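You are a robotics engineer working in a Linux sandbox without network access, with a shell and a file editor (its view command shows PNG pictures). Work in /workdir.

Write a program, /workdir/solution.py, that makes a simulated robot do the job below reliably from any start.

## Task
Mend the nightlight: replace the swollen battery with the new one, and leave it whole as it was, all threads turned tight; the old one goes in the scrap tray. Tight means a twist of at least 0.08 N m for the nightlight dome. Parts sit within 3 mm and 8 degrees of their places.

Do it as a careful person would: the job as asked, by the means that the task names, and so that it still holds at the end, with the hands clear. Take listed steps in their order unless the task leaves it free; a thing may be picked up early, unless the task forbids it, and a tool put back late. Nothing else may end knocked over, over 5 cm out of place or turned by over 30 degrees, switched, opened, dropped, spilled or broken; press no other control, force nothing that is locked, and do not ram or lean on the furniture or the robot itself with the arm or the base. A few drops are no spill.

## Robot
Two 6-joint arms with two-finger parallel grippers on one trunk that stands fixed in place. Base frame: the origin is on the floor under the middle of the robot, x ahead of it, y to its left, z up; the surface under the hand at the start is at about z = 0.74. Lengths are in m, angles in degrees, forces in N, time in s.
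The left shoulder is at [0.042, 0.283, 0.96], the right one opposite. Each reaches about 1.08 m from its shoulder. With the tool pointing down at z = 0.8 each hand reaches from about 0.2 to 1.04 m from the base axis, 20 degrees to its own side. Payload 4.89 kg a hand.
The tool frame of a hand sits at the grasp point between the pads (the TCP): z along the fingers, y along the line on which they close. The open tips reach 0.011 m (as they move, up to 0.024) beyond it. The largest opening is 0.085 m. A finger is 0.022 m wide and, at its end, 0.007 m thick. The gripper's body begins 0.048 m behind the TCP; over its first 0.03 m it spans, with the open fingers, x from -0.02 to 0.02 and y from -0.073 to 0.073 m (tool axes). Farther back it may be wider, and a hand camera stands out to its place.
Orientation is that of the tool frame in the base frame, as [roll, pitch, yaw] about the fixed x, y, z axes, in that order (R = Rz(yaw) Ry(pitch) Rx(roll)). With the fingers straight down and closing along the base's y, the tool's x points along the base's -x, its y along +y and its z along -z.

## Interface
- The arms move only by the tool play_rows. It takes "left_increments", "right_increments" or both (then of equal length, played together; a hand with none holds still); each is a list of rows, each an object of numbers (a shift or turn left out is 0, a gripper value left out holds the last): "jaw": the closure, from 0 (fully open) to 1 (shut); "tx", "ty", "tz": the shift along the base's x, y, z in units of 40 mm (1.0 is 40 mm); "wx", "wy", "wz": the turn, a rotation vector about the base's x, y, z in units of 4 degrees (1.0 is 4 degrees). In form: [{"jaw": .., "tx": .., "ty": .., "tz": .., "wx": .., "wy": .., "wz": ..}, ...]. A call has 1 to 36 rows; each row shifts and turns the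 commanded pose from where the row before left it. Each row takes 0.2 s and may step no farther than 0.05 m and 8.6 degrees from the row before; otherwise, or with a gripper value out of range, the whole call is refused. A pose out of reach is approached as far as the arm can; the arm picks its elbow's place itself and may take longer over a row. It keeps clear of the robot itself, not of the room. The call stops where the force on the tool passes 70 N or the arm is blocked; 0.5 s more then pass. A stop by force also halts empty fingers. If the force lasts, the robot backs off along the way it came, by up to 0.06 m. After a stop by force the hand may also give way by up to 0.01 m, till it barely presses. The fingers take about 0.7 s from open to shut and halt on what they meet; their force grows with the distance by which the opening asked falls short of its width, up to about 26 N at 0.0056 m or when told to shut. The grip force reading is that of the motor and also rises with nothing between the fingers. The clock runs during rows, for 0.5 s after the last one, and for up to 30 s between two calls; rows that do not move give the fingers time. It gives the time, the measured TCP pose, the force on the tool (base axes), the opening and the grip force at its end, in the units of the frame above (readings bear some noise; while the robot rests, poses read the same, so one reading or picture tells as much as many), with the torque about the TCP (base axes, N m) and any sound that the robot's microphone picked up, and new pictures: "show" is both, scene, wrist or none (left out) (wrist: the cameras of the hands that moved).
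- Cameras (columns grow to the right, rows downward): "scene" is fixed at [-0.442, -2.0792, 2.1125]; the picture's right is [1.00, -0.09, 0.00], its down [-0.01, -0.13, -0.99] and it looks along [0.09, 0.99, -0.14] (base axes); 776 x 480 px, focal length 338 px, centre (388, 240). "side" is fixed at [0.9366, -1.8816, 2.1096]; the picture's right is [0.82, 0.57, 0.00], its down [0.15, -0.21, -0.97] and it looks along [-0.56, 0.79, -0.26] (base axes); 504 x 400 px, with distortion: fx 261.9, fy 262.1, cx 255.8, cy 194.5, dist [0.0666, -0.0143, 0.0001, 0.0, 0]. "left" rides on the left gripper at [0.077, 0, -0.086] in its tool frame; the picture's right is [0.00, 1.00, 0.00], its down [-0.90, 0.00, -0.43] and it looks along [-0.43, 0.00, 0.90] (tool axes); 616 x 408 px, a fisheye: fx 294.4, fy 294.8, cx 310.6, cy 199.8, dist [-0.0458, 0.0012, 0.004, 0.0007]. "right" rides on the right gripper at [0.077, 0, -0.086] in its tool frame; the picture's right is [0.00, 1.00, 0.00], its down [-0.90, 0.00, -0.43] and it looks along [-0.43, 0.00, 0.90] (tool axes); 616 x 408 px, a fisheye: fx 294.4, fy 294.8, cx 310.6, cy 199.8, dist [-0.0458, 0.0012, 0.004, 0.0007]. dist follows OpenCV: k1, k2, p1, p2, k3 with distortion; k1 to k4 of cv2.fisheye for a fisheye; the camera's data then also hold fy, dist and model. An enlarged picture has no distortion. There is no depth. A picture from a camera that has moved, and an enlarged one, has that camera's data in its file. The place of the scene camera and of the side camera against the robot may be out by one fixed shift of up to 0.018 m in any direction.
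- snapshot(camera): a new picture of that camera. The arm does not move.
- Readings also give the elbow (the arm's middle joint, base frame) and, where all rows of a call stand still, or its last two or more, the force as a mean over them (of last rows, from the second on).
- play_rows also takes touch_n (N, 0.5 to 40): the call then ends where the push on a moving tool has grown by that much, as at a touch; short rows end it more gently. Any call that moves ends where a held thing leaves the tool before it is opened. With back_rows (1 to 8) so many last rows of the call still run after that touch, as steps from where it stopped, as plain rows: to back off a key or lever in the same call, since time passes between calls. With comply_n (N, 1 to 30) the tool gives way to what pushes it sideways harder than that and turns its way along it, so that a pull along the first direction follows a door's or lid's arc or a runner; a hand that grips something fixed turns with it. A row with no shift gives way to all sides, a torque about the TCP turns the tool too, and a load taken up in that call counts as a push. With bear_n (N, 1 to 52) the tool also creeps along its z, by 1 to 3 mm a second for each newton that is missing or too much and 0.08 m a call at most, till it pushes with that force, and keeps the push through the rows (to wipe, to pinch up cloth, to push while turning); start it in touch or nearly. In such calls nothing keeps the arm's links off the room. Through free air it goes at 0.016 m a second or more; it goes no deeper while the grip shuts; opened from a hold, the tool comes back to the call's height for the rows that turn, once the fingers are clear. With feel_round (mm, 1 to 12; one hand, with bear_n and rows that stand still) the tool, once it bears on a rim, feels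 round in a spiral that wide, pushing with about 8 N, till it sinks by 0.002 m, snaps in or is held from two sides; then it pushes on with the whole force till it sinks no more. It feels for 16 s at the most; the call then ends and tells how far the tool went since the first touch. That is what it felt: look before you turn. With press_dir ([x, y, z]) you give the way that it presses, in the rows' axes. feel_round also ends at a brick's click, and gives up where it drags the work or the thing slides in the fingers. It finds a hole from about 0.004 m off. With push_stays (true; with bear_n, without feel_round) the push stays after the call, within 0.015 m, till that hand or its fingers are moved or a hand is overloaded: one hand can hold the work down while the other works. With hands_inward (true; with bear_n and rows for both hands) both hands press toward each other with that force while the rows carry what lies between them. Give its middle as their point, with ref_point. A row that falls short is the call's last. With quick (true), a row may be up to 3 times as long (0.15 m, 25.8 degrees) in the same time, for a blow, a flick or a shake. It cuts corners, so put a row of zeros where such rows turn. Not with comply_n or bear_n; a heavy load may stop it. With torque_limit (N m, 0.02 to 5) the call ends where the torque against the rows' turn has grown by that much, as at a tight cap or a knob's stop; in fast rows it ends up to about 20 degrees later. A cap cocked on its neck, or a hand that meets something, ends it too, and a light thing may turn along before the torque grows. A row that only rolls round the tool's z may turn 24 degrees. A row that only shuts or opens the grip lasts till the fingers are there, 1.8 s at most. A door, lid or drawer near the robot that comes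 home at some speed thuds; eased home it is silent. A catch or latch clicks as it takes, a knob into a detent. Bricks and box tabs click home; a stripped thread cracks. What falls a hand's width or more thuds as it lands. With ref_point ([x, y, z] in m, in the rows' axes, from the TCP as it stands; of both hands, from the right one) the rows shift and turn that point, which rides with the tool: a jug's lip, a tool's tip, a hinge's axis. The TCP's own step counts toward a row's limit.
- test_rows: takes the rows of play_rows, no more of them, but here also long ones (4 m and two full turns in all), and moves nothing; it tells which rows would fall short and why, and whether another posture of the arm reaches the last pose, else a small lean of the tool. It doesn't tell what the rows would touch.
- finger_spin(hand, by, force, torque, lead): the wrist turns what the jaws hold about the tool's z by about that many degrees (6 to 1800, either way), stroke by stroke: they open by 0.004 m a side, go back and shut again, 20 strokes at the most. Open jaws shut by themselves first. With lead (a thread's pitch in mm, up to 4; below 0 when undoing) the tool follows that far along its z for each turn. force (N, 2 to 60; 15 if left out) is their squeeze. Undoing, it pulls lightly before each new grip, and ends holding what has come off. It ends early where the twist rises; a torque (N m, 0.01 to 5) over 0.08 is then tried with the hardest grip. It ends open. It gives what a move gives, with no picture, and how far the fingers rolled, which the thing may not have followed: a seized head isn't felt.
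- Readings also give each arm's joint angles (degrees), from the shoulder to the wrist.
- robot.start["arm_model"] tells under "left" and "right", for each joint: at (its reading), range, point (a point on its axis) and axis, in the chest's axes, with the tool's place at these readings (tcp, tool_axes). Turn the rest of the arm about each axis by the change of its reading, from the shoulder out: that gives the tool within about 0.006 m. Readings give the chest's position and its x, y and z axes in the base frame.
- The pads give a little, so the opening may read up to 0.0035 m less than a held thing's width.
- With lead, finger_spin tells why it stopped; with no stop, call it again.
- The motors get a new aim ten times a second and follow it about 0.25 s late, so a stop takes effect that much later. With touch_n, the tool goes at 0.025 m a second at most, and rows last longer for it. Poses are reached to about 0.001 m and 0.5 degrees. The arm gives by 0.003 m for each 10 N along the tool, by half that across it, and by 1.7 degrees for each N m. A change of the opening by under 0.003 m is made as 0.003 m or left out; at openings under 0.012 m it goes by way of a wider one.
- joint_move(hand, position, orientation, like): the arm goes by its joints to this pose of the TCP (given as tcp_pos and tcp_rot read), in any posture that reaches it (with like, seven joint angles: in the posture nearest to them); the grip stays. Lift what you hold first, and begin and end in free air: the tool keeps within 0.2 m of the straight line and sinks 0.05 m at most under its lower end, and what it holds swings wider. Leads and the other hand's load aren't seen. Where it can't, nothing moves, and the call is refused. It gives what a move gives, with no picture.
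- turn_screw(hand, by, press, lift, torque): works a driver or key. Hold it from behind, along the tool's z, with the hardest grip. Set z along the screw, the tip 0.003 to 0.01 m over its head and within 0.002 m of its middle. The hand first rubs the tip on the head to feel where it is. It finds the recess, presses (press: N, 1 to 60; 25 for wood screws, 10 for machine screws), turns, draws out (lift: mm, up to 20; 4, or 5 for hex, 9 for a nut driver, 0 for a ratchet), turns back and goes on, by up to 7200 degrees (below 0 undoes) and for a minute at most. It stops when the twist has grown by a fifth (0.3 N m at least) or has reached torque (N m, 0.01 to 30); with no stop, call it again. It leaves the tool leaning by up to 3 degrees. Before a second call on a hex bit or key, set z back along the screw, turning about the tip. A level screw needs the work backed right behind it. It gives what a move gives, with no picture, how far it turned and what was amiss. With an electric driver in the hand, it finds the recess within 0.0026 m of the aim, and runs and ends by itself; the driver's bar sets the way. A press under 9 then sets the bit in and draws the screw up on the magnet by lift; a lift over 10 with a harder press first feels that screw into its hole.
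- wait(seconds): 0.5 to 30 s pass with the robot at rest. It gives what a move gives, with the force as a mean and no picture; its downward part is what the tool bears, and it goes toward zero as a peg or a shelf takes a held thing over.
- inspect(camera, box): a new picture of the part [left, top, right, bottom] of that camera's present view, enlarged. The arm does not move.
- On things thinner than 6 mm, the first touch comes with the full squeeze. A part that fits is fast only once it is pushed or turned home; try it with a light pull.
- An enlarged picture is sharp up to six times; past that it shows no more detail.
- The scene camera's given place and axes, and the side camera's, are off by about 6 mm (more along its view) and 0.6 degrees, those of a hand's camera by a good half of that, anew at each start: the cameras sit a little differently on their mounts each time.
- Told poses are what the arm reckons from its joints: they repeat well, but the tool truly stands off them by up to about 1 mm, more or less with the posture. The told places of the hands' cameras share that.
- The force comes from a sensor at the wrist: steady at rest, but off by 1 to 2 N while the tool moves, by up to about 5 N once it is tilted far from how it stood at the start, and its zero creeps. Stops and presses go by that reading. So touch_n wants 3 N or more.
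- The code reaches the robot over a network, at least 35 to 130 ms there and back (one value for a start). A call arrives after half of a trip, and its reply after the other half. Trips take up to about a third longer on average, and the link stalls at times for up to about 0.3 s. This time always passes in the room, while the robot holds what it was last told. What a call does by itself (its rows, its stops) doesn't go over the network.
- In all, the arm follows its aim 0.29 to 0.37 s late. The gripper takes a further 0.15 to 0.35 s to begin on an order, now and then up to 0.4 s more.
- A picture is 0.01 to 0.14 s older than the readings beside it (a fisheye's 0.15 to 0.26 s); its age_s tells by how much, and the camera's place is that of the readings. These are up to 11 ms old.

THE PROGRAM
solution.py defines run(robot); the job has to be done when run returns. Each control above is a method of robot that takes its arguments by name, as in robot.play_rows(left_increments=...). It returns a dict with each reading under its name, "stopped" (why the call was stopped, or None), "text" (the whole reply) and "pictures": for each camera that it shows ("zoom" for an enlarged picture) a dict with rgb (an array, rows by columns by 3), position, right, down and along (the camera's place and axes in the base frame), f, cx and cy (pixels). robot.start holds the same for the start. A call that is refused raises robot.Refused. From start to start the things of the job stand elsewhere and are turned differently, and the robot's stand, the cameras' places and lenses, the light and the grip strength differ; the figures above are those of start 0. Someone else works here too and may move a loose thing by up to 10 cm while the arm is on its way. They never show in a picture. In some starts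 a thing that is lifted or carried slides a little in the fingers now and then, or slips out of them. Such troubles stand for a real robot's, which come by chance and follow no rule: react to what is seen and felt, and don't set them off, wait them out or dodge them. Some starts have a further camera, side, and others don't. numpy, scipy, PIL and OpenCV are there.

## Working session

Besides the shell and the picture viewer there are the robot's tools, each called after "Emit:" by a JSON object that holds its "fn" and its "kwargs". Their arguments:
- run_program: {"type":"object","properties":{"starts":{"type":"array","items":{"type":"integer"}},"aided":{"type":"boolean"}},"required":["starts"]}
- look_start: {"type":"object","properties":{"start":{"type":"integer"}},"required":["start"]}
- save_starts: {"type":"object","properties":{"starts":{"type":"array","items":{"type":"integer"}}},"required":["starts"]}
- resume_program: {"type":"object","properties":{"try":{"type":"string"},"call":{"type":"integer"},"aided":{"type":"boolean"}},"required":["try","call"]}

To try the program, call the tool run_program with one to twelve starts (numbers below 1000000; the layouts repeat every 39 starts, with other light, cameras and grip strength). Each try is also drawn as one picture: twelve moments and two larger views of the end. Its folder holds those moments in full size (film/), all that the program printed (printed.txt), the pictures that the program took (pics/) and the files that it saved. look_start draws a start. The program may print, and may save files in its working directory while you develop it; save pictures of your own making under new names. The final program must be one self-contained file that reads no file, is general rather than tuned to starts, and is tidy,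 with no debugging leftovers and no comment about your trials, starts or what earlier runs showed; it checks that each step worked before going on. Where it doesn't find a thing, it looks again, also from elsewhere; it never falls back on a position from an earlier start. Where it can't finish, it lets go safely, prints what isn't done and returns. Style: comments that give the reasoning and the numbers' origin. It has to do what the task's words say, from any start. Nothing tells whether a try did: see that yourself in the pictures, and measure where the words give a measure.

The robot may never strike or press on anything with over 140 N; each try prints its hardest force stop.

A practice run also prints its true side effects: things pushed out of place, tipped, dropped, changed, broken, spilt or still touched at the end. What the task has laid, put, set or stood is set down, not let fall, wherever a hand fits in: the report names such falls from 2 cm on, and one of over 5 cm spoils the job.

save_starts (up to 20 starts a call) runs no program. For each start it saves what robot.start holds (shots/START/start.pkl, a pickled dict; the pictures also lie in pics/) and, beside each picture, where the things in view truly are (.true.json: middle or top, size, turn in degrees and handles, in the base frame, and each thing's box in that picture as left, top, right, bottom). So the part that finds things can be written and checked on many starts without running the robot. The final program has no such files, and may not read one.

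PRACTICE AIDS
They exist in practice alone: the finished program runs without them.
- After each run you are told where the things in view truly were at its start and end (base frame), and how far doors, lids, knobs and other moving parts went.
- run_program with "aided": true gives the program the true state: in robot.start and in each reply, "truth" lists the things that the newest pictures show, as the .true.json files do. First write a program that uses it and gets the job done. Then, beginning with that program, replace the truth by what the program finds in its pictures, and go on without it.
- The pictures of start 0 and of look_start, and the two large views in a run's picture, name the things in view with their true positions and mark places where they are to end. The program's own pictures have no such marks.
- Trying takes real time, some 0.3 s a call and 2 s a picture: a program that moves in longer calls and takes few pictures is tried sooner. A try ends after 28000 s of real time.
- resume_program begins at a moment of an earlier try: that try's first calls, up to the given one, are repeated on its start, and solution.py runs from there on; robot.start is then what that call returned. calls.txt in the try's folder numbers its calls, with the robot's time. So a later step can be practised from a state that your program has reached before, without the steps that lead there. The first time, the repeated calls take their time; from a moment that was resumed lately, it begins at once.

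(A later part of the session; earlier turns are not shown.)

View /workdir/v/a.png

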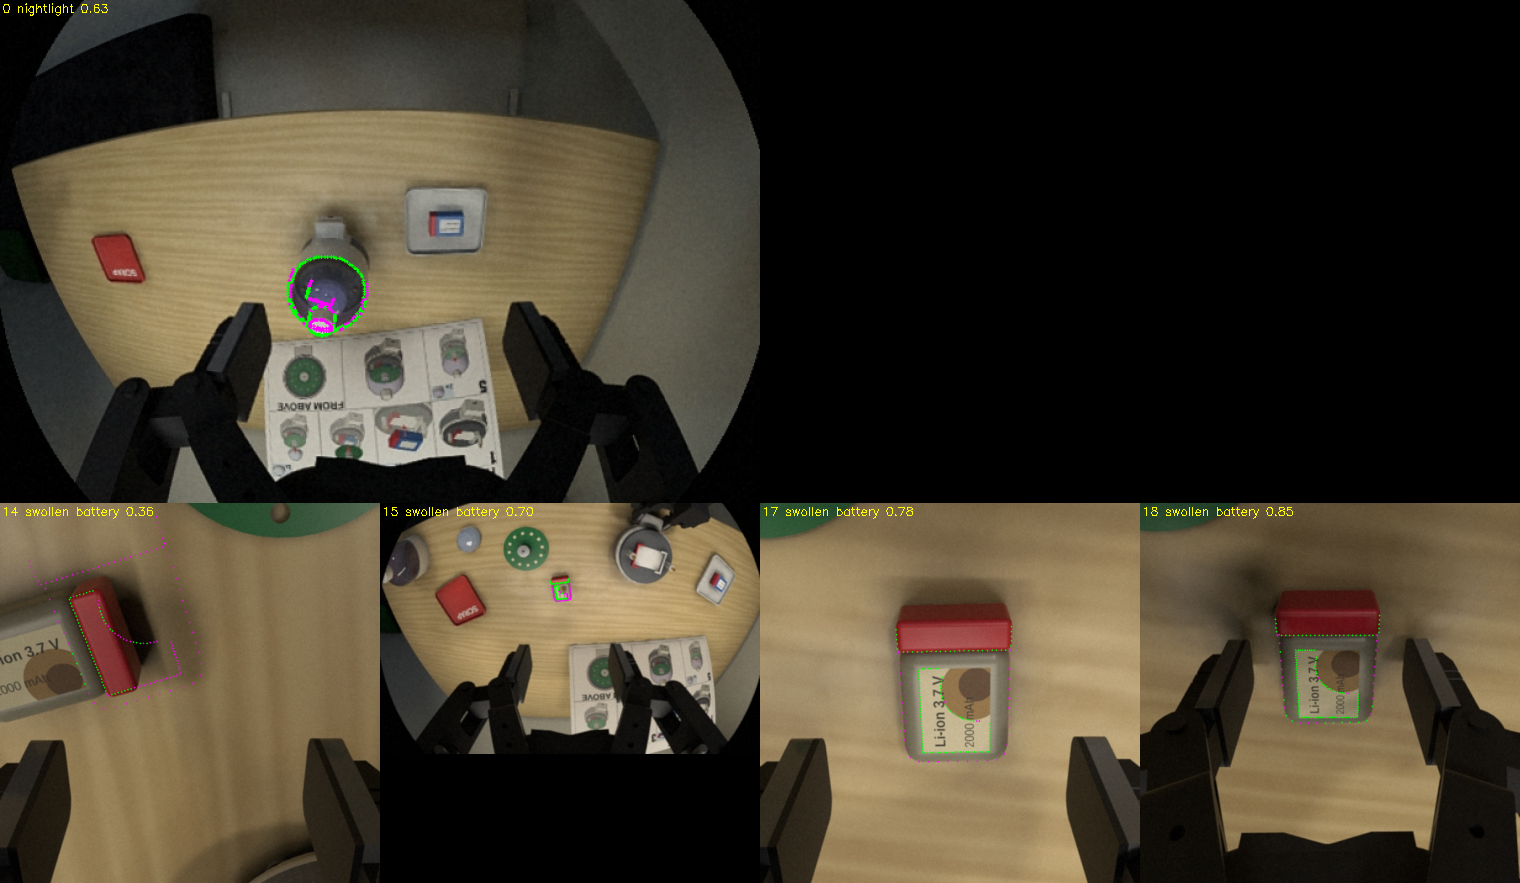

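```bash
cd /workdir && wc -l main.py && sed -n 1,400p main.py
```

```text
1083 main.py
"""Mend the nightlight: swap its swollen battery for the new one and close it up again.

The left hand holds the loose lamp by the block on its base and slides it to where both arms reach it.
The right hand unscrews the dome, lifts off lens and light board, and lays the old battery in the scrap
tray.  The left hand snaps in the new battery, the right hand builds the lamp up again and turns the
dome tight, and the lamp is slid back.  Every thing is found by fitting its outline to a hand camera's
picture.  Lengths are in m, angles in degrees, forces in N.
"""
from collections import namedtuple

import cv2
import numpy as np
from scipy.spatial.transform import Rotation

TABLE = 0.74        # height of the work surface, from the robot's description
FULL_GAP = 0.0853   # what the open fingers read
UP = np.array([0.0, 0.0, 1.0])
# The upright axes that the arms swing about, from the arm model.  With the tool pointing down a hand
# gets 0.92 from its axis at table height, and 0.86 at the height to which the dome is lifted.
SWING_AXIS = {'left': np.array([0.06, 0.42]), 'right': np.array([0.06, -0.42])}


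class GiveUp(Exception):
    """A step could not be done."""


class Dropped(Exception):
    """The held part has left the fingers."""


# ---------------------------------------------------------------------------------------- geometry

def about_z(yaw):
    return Rotation.from_euler('z', yaw, degrees=True).as_matrix()


def wrap(angle):
    return (angle + 180) % 360 - 180


def apart(a, b):
    """Distance on the table, for single points or arrays of them."""
    return np.linalg.norm(np.asarray(a)[..., :2] - np.asarray(b)[..., :2], axis=-1)


def off_line(points, start, end):
    """Distance on the table from the straight stretch between start and end."""
    way = end[:2] - start[:2]
    share = np.clip((points - start[:2]) @ way / max(way @ way, 1e-9), 0, 1)
    return apart(points, start[:2] + share[..., None] * way)


def turn_between(old, new):
    """The rotation vector, in base axes, that takes one set of axes to another."""
    return Rotation.from_matrix(new @ old.T).as_rotvec(degrees=True)


def tool_axes(yaw, tilt):
    """Fingers down, the camera on the side away from `yaw`, the tips swung toward `yaw` by `tilt`."""
    return Rotation.from_euler('ZY', [yaw, -tilt], degrees=True).as_matrix() @ np.diag([-1.0, 1.0, -1.0])


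def yaw_and_tilt(axes):
    yaw = np.degrees(np.arctan2(-axes[0, 1], axes[1, 1]))
    return yaw, np.degrees(np.arcsin(np.clip(axes[:, 2] @ about_z(yaw)[:, 0], -1, 1)))


class Pose:
    """A place and a set of axes.  A thing's own origin is the middle of its underside."""

    def __init__(self, at, axes=None, yaw=0.0):
        self.at = np.array(at, float)
        self.axes = about_z(yaw) if axes is None else axes

    def __matmul__(self, other):
        return Pose(self.place(other.at), self.axes @ other.axes)

    def inverse(self):
        return Pose(-self.at @ self.axes, self.axes.T)

    def place(self, points):
        return np.asarray(points) @ self.axes.T + self.at

    def nudged(self, step):
        """Shifted by step[:3] and turned by step[3:], both in base axes."""
        return Pose(self.at + step[:3], Rotation.from_rotvec(step[3:], degrees=True).as_matrix() @ self.axes)

    def raised(self, height):
        return Pose(self.at + height * UP, self.axes)

    @property
    def yaw(self):
        a = self.axes
        return np.degrees(np.arctan2(a[1, 0] - a[0, 1], a[0, 0] + a[1, 1]))

    @property
    def lean(self):
        return np.degrees(np.arccos(np.clip(self.axes[2, 2], -1, 1)))


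# ------------------------------------------------------------------------- what the things look like

# A patch is a convex piece of a thing.  Its outline shows as a step in `hue`, a mix of red, green and
# blue that is larger inside than outside.  Mixes that add up to zero ignore shadows.  `count` spots are
# spread round the outline, and `shown` leaves out those where it merges with the rest of the thing.
Patch = namedtuple('Patch', 'points hue count shown', defaults=[None])
DARK, WHITE, PALE = (-1 / 3, -1 / 3, -1 / 3), (0, 0, 1), (1, 0, 0)
RED, GREEN, BLUE, BRASS, LILAC = (1, -1, 0), (-1, 1, 0), (-1, 0, 1), (1, 0, -1), (-0.3, -0.7, 1)


def lathe(*profile, y=0.0, sides=48):
    """Points on the rings (radius, height) of a round body."""
    a = np.linspace(0, 2 * np.pi, sides, endpoint=False)
    return np.vstack([np.c_[r * np.cos(a), y + r * np.sin(a), np.full(sides, z)] for r, z in profile])


def box(xs, ys, zs):
    return np.array([(x, y, z) for x in xs for y in ys for z in zs], float)


def both(half):
    return -half, half


def rounded(corners, radius):
    """A box with rounded edges: balls of that radius at its inner corners."""
    a = np.linspace(-np.pi / 2, np.pi / 2, 7)
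    ball = lathe(*zip(radius * np.cos(a), radius * np.sin(a)), sides=16)
    return np.vstack([ball + corner for corner in corners])


def pad_shape(side):
    """An open finger's pad in tool axes: 22 by 37 mm, its tip 11 mm past the TCP and rounded by 5 mm.
    Only the tip and the inner face stand out against the table."""
    tip = [(s * (0.006 + 0.005 * np.cos(a)), 0.006 + 0.005 * np.sin(a))
           for s in both(1) for a in np.linspace(0, np.pi / 2, 5)]
    points = [(x, side * (FULL_GAP / 2 + depth), z)
              for x, z in tip + [(0.011, -0.0263), (-0.011, -0.0263)] for depth in (0, 0.0064)]
    return Patch(np.array(points), DARK, 200, lambda x, y, z: (z > 0.003) | (abs(y) < FULL_GAP / 2 + 0.002))


def dome_shape(height):
    """The white knob and its top, and both walls of the purple shell.  The skirt is too clear to show."""
    a = np.radians(np.arange(0, 80, 10))
    knob = lathe((0.0162, 0.0973), (0.0162, 0.1168), (0.014, 0.119))
    inner = lathe((0.0513, 0.0363), *zip(0.0513 * np.cos(a), 0.0503 + 0.049 * np.sin(a)))
    outer = lathe((0.0548, 0), *zip(0.0548 * np.cos(a), 0.0492 + 0.053 * np.sin(a)))
    return [Patch(knob + height * UP, (0, 1, 0), 70), Patch(lathe((0.014, 0.119 + height)), WHITE, 40),
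            Patch(inner + height * UP, DARK, 80), Patch(outer + height * UP, DARK, 100, lambda x, y, z: z > height + 0.02)]


# All sizes were measured in pictures rectified to the height of each feature.  The lamp's own axes have
# the block toward -x and the red end of the cradle, and so of a battery, toward -y.
PADS = [pad_shape(1), pad_shape(-1)]
BLOCK_SHAPE = [Patch(box((-0.0755, -0.05), both(0.0215), zs), WHITE, count, lambda x, y, z: x < -0.057)
               for zs, count in (((0.004, 0.029), 80), ((0.0295,), 50))]
BASE_SHAPE = [
    Patch(lathe((0.0496, 0.042), (0.0496, 0.0506)), DARK, 120),                                    # deck
    *[Patch(lathe((0.005, 0.066), (0.005, 0.076), y=y), WHITE, 24) for y in both(0.037)],          # posts
    *[Patch(lathe((0.0024, 0.076), (0.0024, 0.084), y=y), BRASS, 20) for y in both(0.037)],        # pins
    *[Patch(box(both(0.0197), (end * 0.015, end * 0.0275), (0.053, 0.0658)), hue, 40,              # cradle
            lambda x, y, z: abs(y) > 0.016) for end, hue in ((1, WHITE), (-1, RED))]]
BOARD_SHAPE = [
    Patch(lathe((0.044, 0.001), (0.044, 0.003)), GREEN, 120),
    *[Patch(box((0.0298, 0.0346), both(0.0024), (0.004,)) @ about_z(a).T, PALE, 12)                # LEDs
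      for a in range(15, 360, 30)],
    *[Patch(lathe((0.003, 0.003), y=y), RED, 16) for y in both(0.037)]]                            # holes
FACETS = lathe((0.0273, 0.0083), (0.025, 0.0188), (0.0198, 0.026), (0.01, 0.0287), sides=12)
LENS_SHAPE = [
    Patch(np.vstack([lathe((0.0272, 0), (0.0272, 0.0083)), FACETS]), LILAC, 120),                  # faint shell
    Patch(np.vstack([lathe((0.0271, 0.0093)), lathe((0.019, 0.0266), sides=12)]), LILAC, 100)]     # bluer core
LABEL = box(both(0.0106), (-0.0106, 0.0184), (0.0185,))
NEW_SHAPE = [
    Patch(LABEL, PALE, 80),
    Patch(box(both(0.0166), (-0.0165, 0.0244), (0.001, 0.0176)), BLUE, 80),
    Patch(box(both(0.0166), (-0.0244, -0.0165), (0.001, 0.0176)), RED, 40)]
OLD_SHAPE = [
    Patch(LABEL, PALE, 110, lambda x, y, z: (x > 0.004) | (y > 0.008)),
    Patch(lathe((0.0113, 0.0185)) - [0.007, 0.004, 0], DARK, 80, lambda x, y, z: np.minimum(x, y) > -0.008),  # stain
    Patch(rounded(box(both(0.0116), both(0.0195), (0.005, 0.013)), 0.005), GREEN, 50, lambda x, y, z: y > -0.014),
    Patch(box(both(0.0165), (-0.0235, -0.0157), (0.0176,)), RED, 60, lambda x, y, z: y > -0.023)]
TRAY_SHAPE = [Patch(np.vstack([lathe((0.01, 0.003), (0.01, 0.012), sides=16) + corner
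                               for corner in box(both(0.0445), both(0.0495), (0,))]), RED, 160)]

# fit: the share of the outline that must lie on edges to count as found.  doubt: by how many mm and
# degrees height and lean may come out wrong in a close-up.  span: its yaw repeats beyond this many
# degrees either way.  radius and top bound it.
Thing = namedtuple('Thing', 'name shape fit doubt span radius top')
LAMP = Thing('nightlight', dome_shape(0.042) + BLOCK_SHAPE, 0.4, 5, 180, 0.055, 0.161)
BASE = Thing('lamp base', BASE_SHAPE, 0.4, 5, 180, 0.055, 0.085)
TRAY = Thing('scrap tray', TRAY_SHAPE, 0.4, 5, 90, 0.08, 0.013)

# width: what the shut fingers read on it; opening leaves them 11 mm or more a side.  grip: the TCP's
# height over its underside, so that the tips end 2 to 4 mm above what it stands on or has below the
# grip.  turns: the hand's yaws against its own that give this grip, the usual one first.  seat: the
# height of its underside in the lamp.
Part = namedtuple('Part', Thing._fields + ('width', 'opening', 'grip', 'turns', 'seat'))
ROUND = (0, 30, -30, 60, -60, 90)
DOME = Part('dome', dome_shape(0), 0.32, 2.5, 0, 0.055, 0.119, 0.032, 0.060, 0.1235, ROUND, 0.042)
LENS = Part('lens', LENS_SHAPE, 0.4, 30, 15, 0.028, 0.032, 0.054, 0.078, 0.0212, ROUND, 0.095)
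BOARD = Part('light board', BOARD_SHAPE, 0.5, 2, 90, 0.044, 0.028, 0.024, 0.048, 0.028, ROUND, 0.076)
OLD = Part('swollen battery', OLD_SHAPE, 0.5, 8, 180, 0.03, 0.018, 0.034, 0.056, 0.0275, (90, -90), 0.053)
NEW = Part('new battery', NEW_SHAPE, 0.62, 2, 180, 0.03, 0.018, 0.034, 0.056, 0.0275, (-90, 90), 0.053)

TRAY_FLOOR = 0.004      # of both trays, over the table
PITCH = 0.004           # the dome's thread is one turn long, so a loose dome stands this much higher
TIGHT = 0.2             # N m: 2.5 times what the task asks, and under a third of what the thread bears
SNAP_FORCE = 25         # battery and board click home at 16 to 19 N
# For pressing a part home from above: the fingers' opening, and the TCP's height over its underside when
# the tips (24 mm ahead of it) meet the battery's top, or the board on either side of its motor.
PRESS = {NEW.name: (0.0, 0.043), BOARD.name: (0.030, 0.027)}


# -------------------------------------------------------------------------------------------- seeing

class View:
    """A picture and the camera that took it."""

    def __init__(self, picture, mount_error):
        self.camera = picture
        self.origin = np.array(picture['position']) + mount_error
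        self.axes = np.array([picture['right'], picture['down'], picture['along']])
        self.rgb = cv2.GaussianBlur(np.float32(picture['rgb']), (0, 0), 0.8)    # evens out the grain

    def flat(self, points):
        seen = (points - self.origin) @ self.axes.T
        return seen[..., :2] / np.maximum(seen[..., 2:], 1e-3)

    def pixels(self, points):
        camera, flat = self.camera, self.flat(points)
        if camera.get('model') == 'fisheye':
            r = np.linalg.norm(flat, axis=-1, keepdims=True) + 1e-9
            angle = np.arctan(r)
            flat = flat / r * angle * np.polyval([*camera['dist'][::-1], 1], angle ** 2)
        return flat * [camera['f'], camera.get('fy', camera['f'])] + [camera['cx'], camera['cy']]

    def scale(self, point):
        """Pixels to the metre at that point."""
        return self.camera['f'] / np.linalg.norm(point - self.origin)

    def hide(self, point, radius):
        """Blank out what stands round that point."""
        middle = np.clip(self.pixels(point), -1e4, 1e4).astype(int).tolist()
        cv2.circle(self.rgb, middle, int(radius * self.scale(point)), (np.nan,) * 3, -1)

    def colours(self, pixels):
        """Colours at a table of pixels; NaN outside the picture."""
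        return cv2.remap(self.rgb, np.float32(pixels), None, cv2.INTER_LINEAR,
                         borderMode=cv2.BORDER_CONSTANT, borderValue=(np.nan,) * 3)


def outline(view, shape, pose):
    """Spots on a shape's outline as this view sees it, their outward normals in the picture, and hues."""
    spots, ahead, hues = [], [], []
    for patch in shape:
        flat = np.float32(view.flat(pose.place(patch.points)))
        hull = cv2.convexHull(flat, returnPoints=False)[:, 0]
        hull = np.r_[hull, hull[0]]
        run = np.r_[0, np.cumsum(np.linalg.norm(np.diff(flat[hull], axis=0), axis=1))]
        where = (np.arange(patch.count) + 0.5) / patch.count * run[-1]
        here, there = (np.transpose([np.interp(w, run, c) for c in patch.points[hull].T])
                       for w in (where, where + run[-1] / 500))
        keep = patch.shown(*here.T) if patch.shown else np.ones(patch.count, bool)
        spots.append(here[keep])
        ahead.append(there[keep])
        hues += [patch.hue] * keep.sum()
    spots = np.vstack(spots)
    along = view.pixels(pose.place(np.vstack(ahead))) - view.pixels(pose.place(spots))
    along /= np.linalg.norm(along, axis=1, keepdims=True) + 1e-12
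    return spots, np.c_[along[:, 1], -along[:, 0]], np.float32(hues)


def contrast(inner, outer, hues):
    """The step in hue against the local brightness; the 12 grey levels damp the grain of dark places."""
    return np.nan_to_num(((inner - outer) * hues).sum(-1) / ((inner + outer).mean(-1) / 2 + 12))


def scan(view, shape, pose, reach, grain, turns=(0,), rises=(0,), every=1):
    """Try a grid of poses round `pose`, judged by the contrast across the outline.  Gives the best place
    for each turn that beats its neighbours, the likeliest first."""
    line = np.arange(-int(reach / grain), int(reach / grain) + 1) * grain
    shifts = box(line, line, rises)
    shifts = shifts[apart(shifts, (0, 0)) <= reach + 1e-6]
    scores, poses = [], []
    for turn in turns:
        turned = pose.nudged([0, 0, 0, 0, 0, turn])
        spots, normals, hues = (a[::every] for a in outline(view, shape, turned))
        across = normals * 0.8 * grain * view.scale(pose.at)
        pixels = view.pixels(turned.place(spots) + shifts[:, None])
        # tanh lets a whole faint outline outvote a few glaring edges.
        score = np.tanh(contrast(view.colours(pixels - across), view.colours(pixels + across), hues) / 0.3).mean(1)
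        scores.append(score.max())
        poses.append(Pose(turned.at + shifts[score.argmax()], turned.axes))
    return [poses[k] for k in np.argsort(scores)[::-1] if scores[k] == max(scores[max(k - 2, 0):k + 3])]


def nearest_edges(view, pixels, normals, hues, window):
    """For each pixel the offset of the steepest fall in hue along its normal, and a weight (0: none)."""
    offsets = np.arange(-int(2 * window) - 4, int(2 * window) + 5) / 2
    colours = view.colours(pixels[:, None] + normals[:, None] * offsets[:, None])
    fall = np.nan_to_num(((colours[:, :-6] - colours[:, 6:]) * hues[:, None]).sum(-1))     # over 3 pixels
    rows, peak = np.arange(len(fall)), fall.argmax(1)
    k = np.clip(peak, 1, fall.shape[1] - 2)
    before, top, after = fall[rows, k - 1], fall[rows, k], fall[rows, k + 1]
    offset = offsets[k + 3] + (before - after) / np.minimum(before - 2 * top + after, -1e-6) / 4
    strength = contrast(colours[rows, k], colours[rows, k + 6], hues)
    found = (k == peak) & (strength > 0.08)     # wood grain and noise stay under that
    return offset * found, np.minimum(strength / 0.24, 1) * found


def refine(view, shape, prior, spread):
    """Least squares of the outline on the picture's edges, in a narrowing window.  `spread` is how far
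    each of the six freedoms may stray from `prior`.  Gives the pose and the share that lies on edges."""
    pose, spread = prior, np.array(spread)
    free, scale = np.flatnonzero(spread), view.scale(pose.at)
    for window in (0.002, 0.002, 0.0015, 0.001, 0.0007, 0.0007):
        window = max(2.0, window * scale)
        spots, normals, hues = outline(view, shape, pose)
        pixels = view.pixels(pose.place(spots))
        offset, weight = nearest_edges(view, pixels, normals, hues, window)
        slopes = np.transpose([((view.pixels(pose.nudged(step / 100).place(spots)) - pixels) * normals).sum(1) * 100
                               for step in np.diag(spread)[free]])
        astray = np.r_[pose.at - prior.at, turn_between(prior.axes, pose.axes)][free] / spread[free]
        change = np.zeros(len(free))
        for soft in (window, window / 2, window / 4):   # edges of other things lose their say
            say = weight / (1 + ((offset - slopes @ change) / soft) ** 2) ** 2
            change = np.linalg.solve(slopes.T @ (slopes * say[:, None]) + np.eye(len(free)),
                                     slopes.T @ (say * offset) - astray)
        pose = pose.nudged(change @ np.diag(spread)[free])
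    return pose, np.mean((weight > 0) & (abs(offset - slopes @ change) < max(1.0, 0.0005 * scale)))


def locate(view, thing, guess, reach, span):
    """Find a thing within `reach` and `span` of a guess.  Gives its pose and how well that fits."""
    def settle(lead, rise=0.005, lean=5):
        lead = scan(view, thing.shape, lead, 0.006, 0.001, every=2)[0]
        return refine(view, thing.shape, lead, (0.01, 0.01, rise, lean, lean, 5 * bool(span)))

    guess, turns = Pose(guess.at, yaw=guess.yaw), np.arange(-(span // 3), span // 3 + 1) * 3
    rough = scan(view, thing.shape, guess, reach, max(0.003, reach / 60), turns[turns % 15 == 0], every=3)[0]
    # Several turns look alike at first: a battery end for end, the board with its twelve LEDs.
    leads = scan(view, thing.shape, Pose(rough.at, guess.axes), 0.012, 0.0016, turns, every=2)[:7]
    loose, loose_fit = max(map(settle, leads), key=lambda found: found[1])
    # A wrong height or lean can catch an outline on the wrong edges, so the fit is jolted in those.
    for jolt in np.diag([0, 0, 0.004, 3, 3, 0])[2:5]:
        for sign in both(1):
            pose, fit = settle(loose.nudged(sign * jolt))
            if fit > loose_fit + 0.03:
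                loose, loose_fit = pose, fit
    # Height and lean show only weakly in one picture.  Where they come out as expected, within what the
    # thing's outline can tell, taking them as known steadies the fit.  So does one that sank into the table.
    ray = loose.place([0, 0, thing.top / 2]) - view.origin
    at = view.origin + ray * (guess.at[2] + thing.top / 2 - view.origin[2]) / ray[2]
    level, level_fit = settle(Pose([*at[:2], guess.at[2]], yaw=loose.yaw), 0.0005, 0)
    doubt = thing.doubt * max(1, np.linalg.norm(ray) / 0.2) ** 2    # grows with the distance
    expected = max(abs(loose.at[2] - guess.at[2]) * 1000, loose.lean) < doubt and level_fit > loose_fit - 0.15
    pose = level if expected or loose.at[2] < TABLE - 0.003 else loose
    # Of the yaws that look the same, the one nearest to the guess counts.
    period = 2 * thing.span or 360
    pose = Pose(pose.at, pose.axes @ about_z(period * round(wrap(guess.yaw - pose.yaw) / period)))
    return pose, max(level_fit, loose_fit)


class Floor:
    """The bare part of the table, as a map with 5 mm cells."""
    CELL = 0.005

    def __init__(self, views, lamp):
        self.cells = np.stack(np.meshgrid(np.arange(0.4, 1.1, self.CELL), np.arange(-0.75, 0.6, self.CELL),
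                                          indexing='ij'), -1)
        bare = apart(self.cells, lamp.at) < 0.09    # the lamp with its block will be slid off this
        for view in views:      # tall things hide other cells from each camera, so one sighting will do
            rgb = np.nan_to_num(view.colours(view.pixels(np.insert(self.cells, 2, TABLE, axis=-1))))
            light = rgb.mean(-1) + 1
            # Against its brightness, the wood's red exceeds its blue by 0.45 and its green by 0.15.
            wood = (abs(rgb @ BRASS / light - 0.5) < 0.3) & (abs(rgb @ RED / light - 0.15) < 0.2)
            if wood.any():      # brown things on the floor lie in far deeper shade
                bare |= wood & (light > 0.55 * np.median(light[wood]))
        bare = cv2.medianBlur(np.uint8(bare), 3)
        # How far each cell is from the table's edge and from what stands on it.
        self.room = cv2.distanceTransform(np.pad(bare, 1), cv2.DIST_L2, 5)[1:-1, 1:-1] * self.CELL

    def room_on_way(self, start):
        """For each cell, the least room along the straight way to it from `start`."""
        ways = np.linspace(self.cells, np.broadcast_to(start[:2], self.cells.shape), 25)
        index = np.clip(np.rint((ways - self.cells[0, 0]) / self.CELL).astype(int), 0, np.subtract(self.room.shape, 1))
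        return self.room[index[..., 0], index[..., 1]].min(0)

    def best(self, good, merit):
        return [*self.cells[good][merit[good].argmax()], TABLE]

    def work_place(self, lamp):
        """Where both hands reach the lamp, on a clear slide from where it stands."""
        cells = self.cells
        good = ((apart(cells, SWING_AXIS['right']) < 0.84) & (apart(cells, SWING_AXIS['left']) < 0.86)
                & (self.room_on_way(lamp.at) > BASE.radius + 0.006) & (self.room > BASE.radius + 0.03))
        if not good.any():
            raise GiveUp('no room to work on the lamp')
        # Room round it catches a part that slips; a place to the left leaves the right side for parts.
        merit = np.minimum(self.room, 0.14) - 0.4 * abs(cells[..., 1] - 0.04)
```

```bash
cd /workdir && sed -n 400,760p main.py
```

```text
        merit = np.minimum(self.room, 0.14) - 0.4 * abs(cells[..., 1] - 0.04)
        return Pose(self.best(good, merit), yaw=WORK_YAW)

    def parking(self, work, tray):
        """Places for the three parts, with as much room to spare as can be had."""
        cells = self.cells
        from_holder = off_line(cells, work.at, work.place([-0.4, 0, 0]))
        # Near the lamp is good, and so is a way over bare table, where a part that slips lands flat.
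        merit = 3 * np.minimum(self.room_on_way(work.at), DOME.radius + 0.01) - apart(cells, work.at)
        for spare in np.arange(0.05, -0.001, -0.01):
            # 0.16 keeps the open hand (0.073 a side, its camera 0.1) off the lamp, the dome, the other hand.
            free = ((apart(cells, SWING_AXIS['right']) < 0.86 - spare) & (from_holder > 0.16 + spare)
                    & (cells[..., 1] < work.at[1]))
            spots = {}
            for part in (BOARD, LENS, DOME):
                good = free & (self.room > max(part.radius, 0.046) + 0.008 + spare / 3)
                for other in [*spots.values(), *[tray] * (part is DOME)]:
                    good &= apart(cells, other.at) > (0.16 if part is DOME else 0.105) + spare / 3
                    if part is DOME:    # it is tall, so it also stays off the ways to the others
                        good &= off_line(cells, work.at, other.at) > 0.135
                if not good.any():
                    break
                spots[part.name] = Pose(self.best(good, merit), work.axes)
            else:
                return spots
        raise GiveUp('no room on the table for the parts')


# -------------------------------------------------------------------------------------------- moving

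WORK_YAW = -10          # the block points between the arms, a little toward the left one, which holds it
# The left hand's hold on the block, in the lamp's axes.  Tilted by 35 degrees the hand clears both the
# table and the dome.
HOLD_AT, HOLD_TILT, BLOCK_WIDTH = (-0.072, 0, 0.027), 35, 0.044
HOVER = 0.05            # from this far over its grip a part shows whole between the open fingers


class Hand:
    """One arm.  Rows are steps from the commanded pose, which the robot doesn't tell, so `aim` tracks it."""

    def __init__(self, robot, name):
        self.robot, self.name = robot, name
        self.side = 1 if name == 'left' else -1
        self.part = None                # what it holds,
        self.held = None                # and that part's pose in tool axes
        self.mount_error = np.zeros(3)  # of the camera, in tool axes
        self.snapped = False
        self.read(robot.start)
        self.sync()

    def read(self, reply):
        key = self.name + '_'
        self.pose = Pose(reply[key + 'tcp_pos'], Rotation.from_euler('xyz', reply[key + 'tcp_rot'], degrees=True).as_matrix())
        self.gap, self.force = reply[key + 'finger_gap'], np.array(reply[key + 'wrist_force'])
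        self.joints, self.stopped = reply[key + 'joint angles'], reply['stopped'] or ''
        self.snapped |= 'snap' in (reply.get('heard') or '')

    def sync(self):
        """Take the measured pose as the commanded one, as the robot does after most stops."""
        self.aim = self.pose
        yaw, self.tilt = yaw_and_tilt(self.aim.axes)
        # The first and the last joint tell which of the equal yaws the wrist is wound to.
        wound = (self.joints[6] - self.joints[0]) * self.side
        self.yaw = wound + wrap(yaw - wound)

    def play(self, rows, **options):
        self.read(self.robot.play_rows(**{self.name + '_increments': rows}, **options))
        if self.part and ('left the tool' in self.stopped or self.gap < self.part.width - 0.005):
            self.sync()
            self.part = None
            raise Dropped

    def wrist_yaw(self, yaw, at):
        """The equal of `yaw` that the wrist (175 degrees either way) has over `at`, and how far it is wound."""
        dx, dy = at[:2] - SWING_AXIS[self.name]
        heading = np.degrees(np.arctan2(dy, dx))
        return heading + wrap(yaw - heading), abs(wrap(yaw - heading))

    def move(self, at, yaw, tilt, step, extra_rows=(), **options):
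        """One straight move at `step` a row.  Tells whether it ran to its end."""
        start = self.aim
        # A row may turn 8.6 degrees; slow moves turn slowly too.
        count = int(np.ceil(max(np.linalg.norm(at - start.at) / step, 1,
                                np.hypot(yaw - self.yaw, tilt - self.tilt) / min(7, 400 * step))))
        axes, rows = start.axes, []
        for share in np.arange(1, count + 1) / count:
            last, axes = axes, tool_axes(self.yaw + share * (yaw - self.yaw), self.tilt + share * (tilt - self.tilt))
            row = np.r_[(at - start.at) / count / 0.04, turn_between(last, axes) / 4]
            rows.append(dict(zip(('tx', 'ty', 'tz', 'wx', 'wy', 'wz'), row.tolist())))
        rows += extra_rows
        for first in range(0, len(rows), 36):
            self.play(rows[first:first + 36], **options)
            if self.stopped:
                break
        if "row's line" in self.stopped:    # at a touch the aim stays on its line, as far on as the tool got
            way = at - start.at
            self.aim = Pose(start.at + way * ((self.pose.at - start.at) @ way) / (way @ way), axes)
            return False
        if self.stopped or np.linalg.norm(self.pose.at - at) > 0.008:   # 0.008: more than any load here bends it
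            self.sync()
            return False
        self.aim, self.yaw, self.tilt = Pose(at, axes), yaw, tilt
        return True

    def go(self, at=None, yaw=None, tilt=None, step=0.03, settle=False):
        """A move through free air.  To settle is to come to rest, for a picture or a fine step."""
        at = self.aim.at if at is None else np.array(at, float)
        yaw, tilt = self.yaw if yaw is None else yaw, self.tilt if tilt is None else tilt
        for _ in range(3):
            if self.move(at, yaw, tilt, step, [{}] * 2 * settle):
                if not settle:
                    return
                # The joints stick up to 1 mm short, by chance.  So small an error is mostly that, and
                # only 0.3 of it is put down to the tracked aim; a larger one is moved out at once.
                error = np.r_[self.pose.at - at, turn_between(self.aim.axes, self.pose.axes)]
                close = np.linalg.norm(error[:3]) < 0.002 and np.linalg.norm(error[3:]) < 1
                self.aim = self.aim.nudged(error * (0.3 if close else 1))
                if close:
                    return
            elif 'force' in self.stopped:
                raise GiveUp(f'the {self.name} hand met something')
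        if np.linalg.norm(self.pose.at - at) > 0.003:
            raise GiveUp(f'the {self.name} hand cannot reach {np.round(at, 2)}')

    def go_to_height(self, z, **options):
        self.go([*self.aim.at[:2], z], **options)

    def feel(self, at, force=4, step=0.005):
        """A move that ends at a touch.  Tells whether it arrived untouched."""
        return self.move(np.array(at, float), self.yaw, self.tilt, step, touch_n=force)

    def feel_to_height(self, z, **options):
        return self.feel([*self.aim.at[:2], z], **options)

    def set_gap(self, gap):
        self.play([{'jaw': float(np.clip(1 - gap / FULL_GAP, 0, 1))}])

    def shut_on(self, width):
        """Shut the fingers; tells whether what they met is that wide."""
        self.set_gap(0)
        return abs(self.gap - width) < 0.003

    def take(self, part, yaw, depth):
        """Note that the shut fingers hold a part, upright, its underside `depth` under the TCP."""
        self.part, self.held = part, self.pose.inverse() @ Pose(self.pose.at - depth * UP, yaw=yaw)

    def release(self, gap):
        self.part = None
        self.set_gap(gap)

    def bear(self, force, **options):
        """Push along the fingers, then ease off: the aim has crept on by 0.5 mm for each newton."""
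        self.play([{}] * 4, bear_n=force, **options)
        for _ in range(3):
            if self.force[2] < 3:
                break
            self.play([{'tz': float(self.force[2]) * 0.0005 / 0.04 / 2}] * 2)
        self.sync()

    def spin(self, by, **options):
        """Turn the dome by its knob.  Tells why that ended."""
        self.read(self.robot.finger_spin(hand=self.name, by=by, force=25, lead=float(np.sign(by)) * PITCH * 1000, **options))
        self.sync()
        return self.stopped

    def look(self, at=None, radius=0.0):
        """A picture: the whole view, or enlarged to take in `radius` round the point `at`."""
        error = self.pose.axes @ self.mount_error
        if at is None:
            return View(self.robot.snapshot(camera=self.name)['pictures'][self.name], error)
        # The camera rides on the tool, so its place and axes in the first picture hold for aiming the box.
        first = View(self.robot.start['pictures'][self.name], 0)
        then = Pose(self.robot.start[self.name + '_tcp_pos'],
                    Rotation.from_euler('xyz', self.robot.start[self.name + '_tcp_rot'], degrees=True).as_matrix())
        point = (then @ self.pose.inverse()).place(at)
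        size = np.array(first.rgb.shape[1::-1])
        half = int(np.clip(radius * first.scale(point), 60, size.min() / 2))
        u, v = np.clip(first.pixels(point), half, size - half).astype(int).tolist()
        reply = self.robot.inspect(camera=self.name, box=[u - half, v - half, u + half, v + half])
        return View(reply['pictures']['zoom'], error)

    def calibrate(self):
        """The camera sits some millimetres off its told place.  The open pads, whose place is known, seem
        displaced by just that much the other way."""
        self.set_gap(FULL_GAP)
        for x, y in ((0.62, 0.36), (0.66, 0.25), (0.58, 0.45)):
            self.go([x, self.side * y, 1.0], 0, 0, settle=True)     # with the table as a light background
            view = self.look(self.pose.at, 0.06)
            seen = scan(view, PADS, self.pose, 0.013, 0.0013, rises=np.arange(-12, 13) * 0.0013)[0]
            seen, fit = refine(view, PADS, seen, (0.01, 0.01, 0.01, 0, 0, 0))
            if fit > 0.75:
                self.mount_error = (self.pose.at - seen.at) @ self.pose.axes
                return
        raise GiveUp(f'the {self.name} camera does not show the fingers clearly')


# ------------------------------------------------------------------------------------------- the job

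class Job:
    def __init__(self, robot):
        self.left, self.right = Hand(robot, 'left'), Hand(robot, 'right')
        self.base = self.home = self.work = self.tray = None    # poses of the lamp and the scrap tray
        self.places = {}        # where each part was last seen or left, by name
        self.spots = {}         # where the parts are parked
        self.holding = False    # whether the left hand has the block

    # --- finding

    def seat_of(self, part):
        return self.base.raised(part.seat)

    def on_lamp(self, pose):
        return apart(pose.at, self.base.at) < BASE.radius and pose.at[2] > TABLE + 0.03

    def sight(self, hand, thing, guess, reach=0.03, span=180):
        """One enlarged picture of the place where a thing should be.  Its pose, or None."""
        view = hand.look(guess.place([0, 0, thing.top / 2]), np.hypot(thing.radius, thing.top / 3) + 0.025)
        pose, fit = locate(view, thing, guess, reach, min(span, thing.span))
        return pose if fit >= thing.fit else None

    def search(self, hand, thing, near):
        """Places where a lost thing may be, as seen from high above and from several sides.  The tilt swings
        the fingers, and what they hold, out of the view of the 0.1 round `near`."""
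        axis = SWING_AXIS[hand.name]
        for back, aside, z, yaw, tilt in ((0.02, 0, 1.0, 0, 12), (0.02, 0.05, 1.0, -60, 12), (0.15, 0.05, 1.08, 0, 20)):
            way = near.at[:2] + [-back, hand.side * aside] - axis
            self.travel(hand, [*(axis + way * min(1, 0.8 / np.linalg.norm(way))), z], hand.side * yaw, tilt)
            view = hand.look()
            if thing is not NEW and not self.on_lamp(self.places[NEW.name]):
                view.hide(self.places[NEW.name].at, 0.04)   # from afar it would pass for the old one, or the lens
            areas = [(Pose([*near.at[:2], TABLE], yaw=near.yaw), 0.24)]
            if isinstance(thing, Part):
                areas.append((self.seat_of(thing), 0.03))
            tries = [(*locate(view, thing, area, reach, thing.span), area.at[2]) for area, reach in areas]
            for pose, fit, z in sorted(tries, key=lambda found: -found[1]):
                if fit >= thing.fit:
                    yield Pose([*pose.at[:2], z], yaw=pose.yaw)     # height and lean don't show from so far

    def find(self, hand, thing, guess, viewpoint):
        """A thing's pose as seen from close by, from the hand pose that `viewpoint` gives for it."""
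        leads = self.search(hand, thing, guess)
        for _ in range(8):
            self.travel(hand, *viewpoint(guess))
            pose = self.sight(hand, thing, guess)
            if pose and apart(pose.at, guess.at) < 0.012 and abs(wrap(pose.yaw - guess.yaw)) < 20:
                return pose
            guess = pose or next(leads, None)   # it stands elsewhere: look again from over there
            if guess is None:
                break
        raise GiveUp(f'the {thing.name} is not to be found')

    # --- getting about

    def tall_things(self, hand):
        """(pose, height of its top) of the lamp as far as it is built up, and of the parked dome."""
        tall, lamp_top = [], TABLE + BASE.top
        for part in (DOME, LENS, BOARD):
            pose = self.places[part.name]
            if part is not hand.part and self.on_lamp(pose):
                lamp_top = max(lamp_top, pose.at[2] + part.top)
            elif part is DOME and part is not hand.part:
                tall.append((pose, pose.at[2] + part.top))
        return tall + [(self.base, lamp_top)]

    def heights(self, hand, points):
        """The least height of the TCP over these points.  What hangs lowest, the part or the fingertips,
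        passes 10 mm over the parked parts and 14 mm over tall things that come within the hand's width."""
        floor = np.full(len(points), TABLE + LENS.top + 0.01)
        for pose, top in self.tall_things(hand):
            floor[(apart(points, pose.at) < BASE.radius + 0.078) & (floor < top + 0.014)] = top + 0.014
        return floor + (hand.held.at[2] if hand.part else 0.024)

    def travel(self, hand, at, yaw, tilt=0):
        """Up, across and down to a pose, and come to rest there."""
        yaw = hand.wrist_yaw(yaw, np.array(at))[0]
        level = max(self.heights(hand, np.linspace(hand.aim.at, at, 40)).max(), min(hand.aim.at[2], at[2]))
        if apart(hand.aim.at, at) > 0.012:
            if hand.aim.at[2] < level - 0.002:
                hand.go_to_height(level)
            if at[2] < level - 0.002 or hand.aim.at[2] > level + 0.002:
                hand.go([*at[:2], max(level, at[2])], yaw, tilt)
        hand.go(at, yaw, tilt, settle=True)

    def carry(self, hand, target):
        """Bring the held part over `target`, as low as the way allows, so that a slip does no harm."""
        at, yaw, tilt = self.hand_pose(hand, target)
        way = np.linspace([*hand.aim.at, hand.yaw], [*at, yaw], 60)
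        way[:, 2] = self.heights(hand, way)
        hand.go_to_height(way[0, 2], step=0.015)
        for k in np.flatnonzero(np.diff(way[:, 2])):    # climb before each tall thing, sink after it
            corner = way[k + (way[k + 1, 2] < way[k, 2])]
            hand.go([*corner[:2], way[k, 2]], corner[3])
            hand.go_to_height(way[k + 1, 2])
        hand.go(way[-1, :3], yaw, tilt, settle=True)

    def hand_pose(self, hand, target):
        """Place, yaw and tilt of the hand that put the held part at `target`."""
        yaw, tilt = yaw_and_tilt(target.axes @ hand.held.axes.T)
        return target.at - tool_axes(yaw, tilt) @ hand.held.at, hand.wrist_yaw(yaw, target.at)[0], tilt

    def stand_by(self, hand):
        """Well up and to its own side, out of the other arm's way."""
        self.travel(hand, [0.64, hand.side * 0.42, 1.02], 0)

    # --- the left hand's hold on the lamp

    def over_block(self, lamp):
        """A hand pose that shows the whole lamp, with the fingertips just higher than its knob."""
        return lamp.place([-0.12, 0, LAMP.top + 0.025]), lamp.yaw, 25

    def hold_lamp(self, thing):
        hand = self.left
        for _ in range(4):
            hand.set_gap(0.075)
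            self.move_lamp_to(self.find(hand, thing, self.base, self.over_block))
            hold = self.base.place(HOLD_AT)
            hand.go(self.over_block(self.base)[0], self.base.yaw, HOLD_TILT)
            if (hand.feel(hold - 0.04 * hand.aim.axes[:, 2], force=6) and hand.feel(hold, force=6)
                    and hand.shut_on(BLOCK_WIDTH)):
                self.holding = True
                return
            self.let_go_of_lamp()
        raise GiveUp('the left hand gets no hold on the lamp')

    def let_go_of_lamp(self):
        hand = self.left
        hand.set_gap(0.075)
        self.holding = False
        hand.go(hand.aim.at - 0.07 * hand.aim.axes[:, 2])
        hand.go(*self.over_block(self.base))

    def move_lamp_to(self, pose):
        """Note the lamp's new pose; what is built on it goes along."""
        pose = Pose([*pose.at[:2], TABLE], yaw=pose.yaw)
        for name, place in self.places.items():
            if self.on_lamp(place):
                self.places[name] = pose @ self.base.inverse() @ place
        self.base = pose

    def slide_lamp(self, pose):
        self.left.go(pose.place(HOLD_AT), pose.yaw, step=0.008)
        self.move_lamp_to(pose)
        self.check_hold()

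    def check_hold(self):
        self.left.play([{}])
        if abs(self.left.gap - BLOCK_WIDTH) > 0.003:
            raise GiveUp('the lamp has left the left hand')

    # --- handling parts

    def grip_pose(self, hand, part, pose, snags=()):
        """Place and yaw of the hand for gripping a part that stands at `pose`.  `snags` are yaws at which
        a finger has met a neighbour."""
        crowd = [] if self.on_lamp(pose) else [tall.at for tall, _ in self.tall_things(hand)]
        if self.holding and crowd:
            crowd += [self.base.place([-back, 0, 0]) for back in (0.1, 0.16, 0.22)]     # the left hand

        def merit(turn):
            # The camera and the two fingers' links want 0.1 from the middle of anything tall.
            rim = Pose(pose.at, yaw=pose.yaw + turn).place([(-0.077, 0, 0), (0, 0.04, 0), (0, -0.04, 0)])
```

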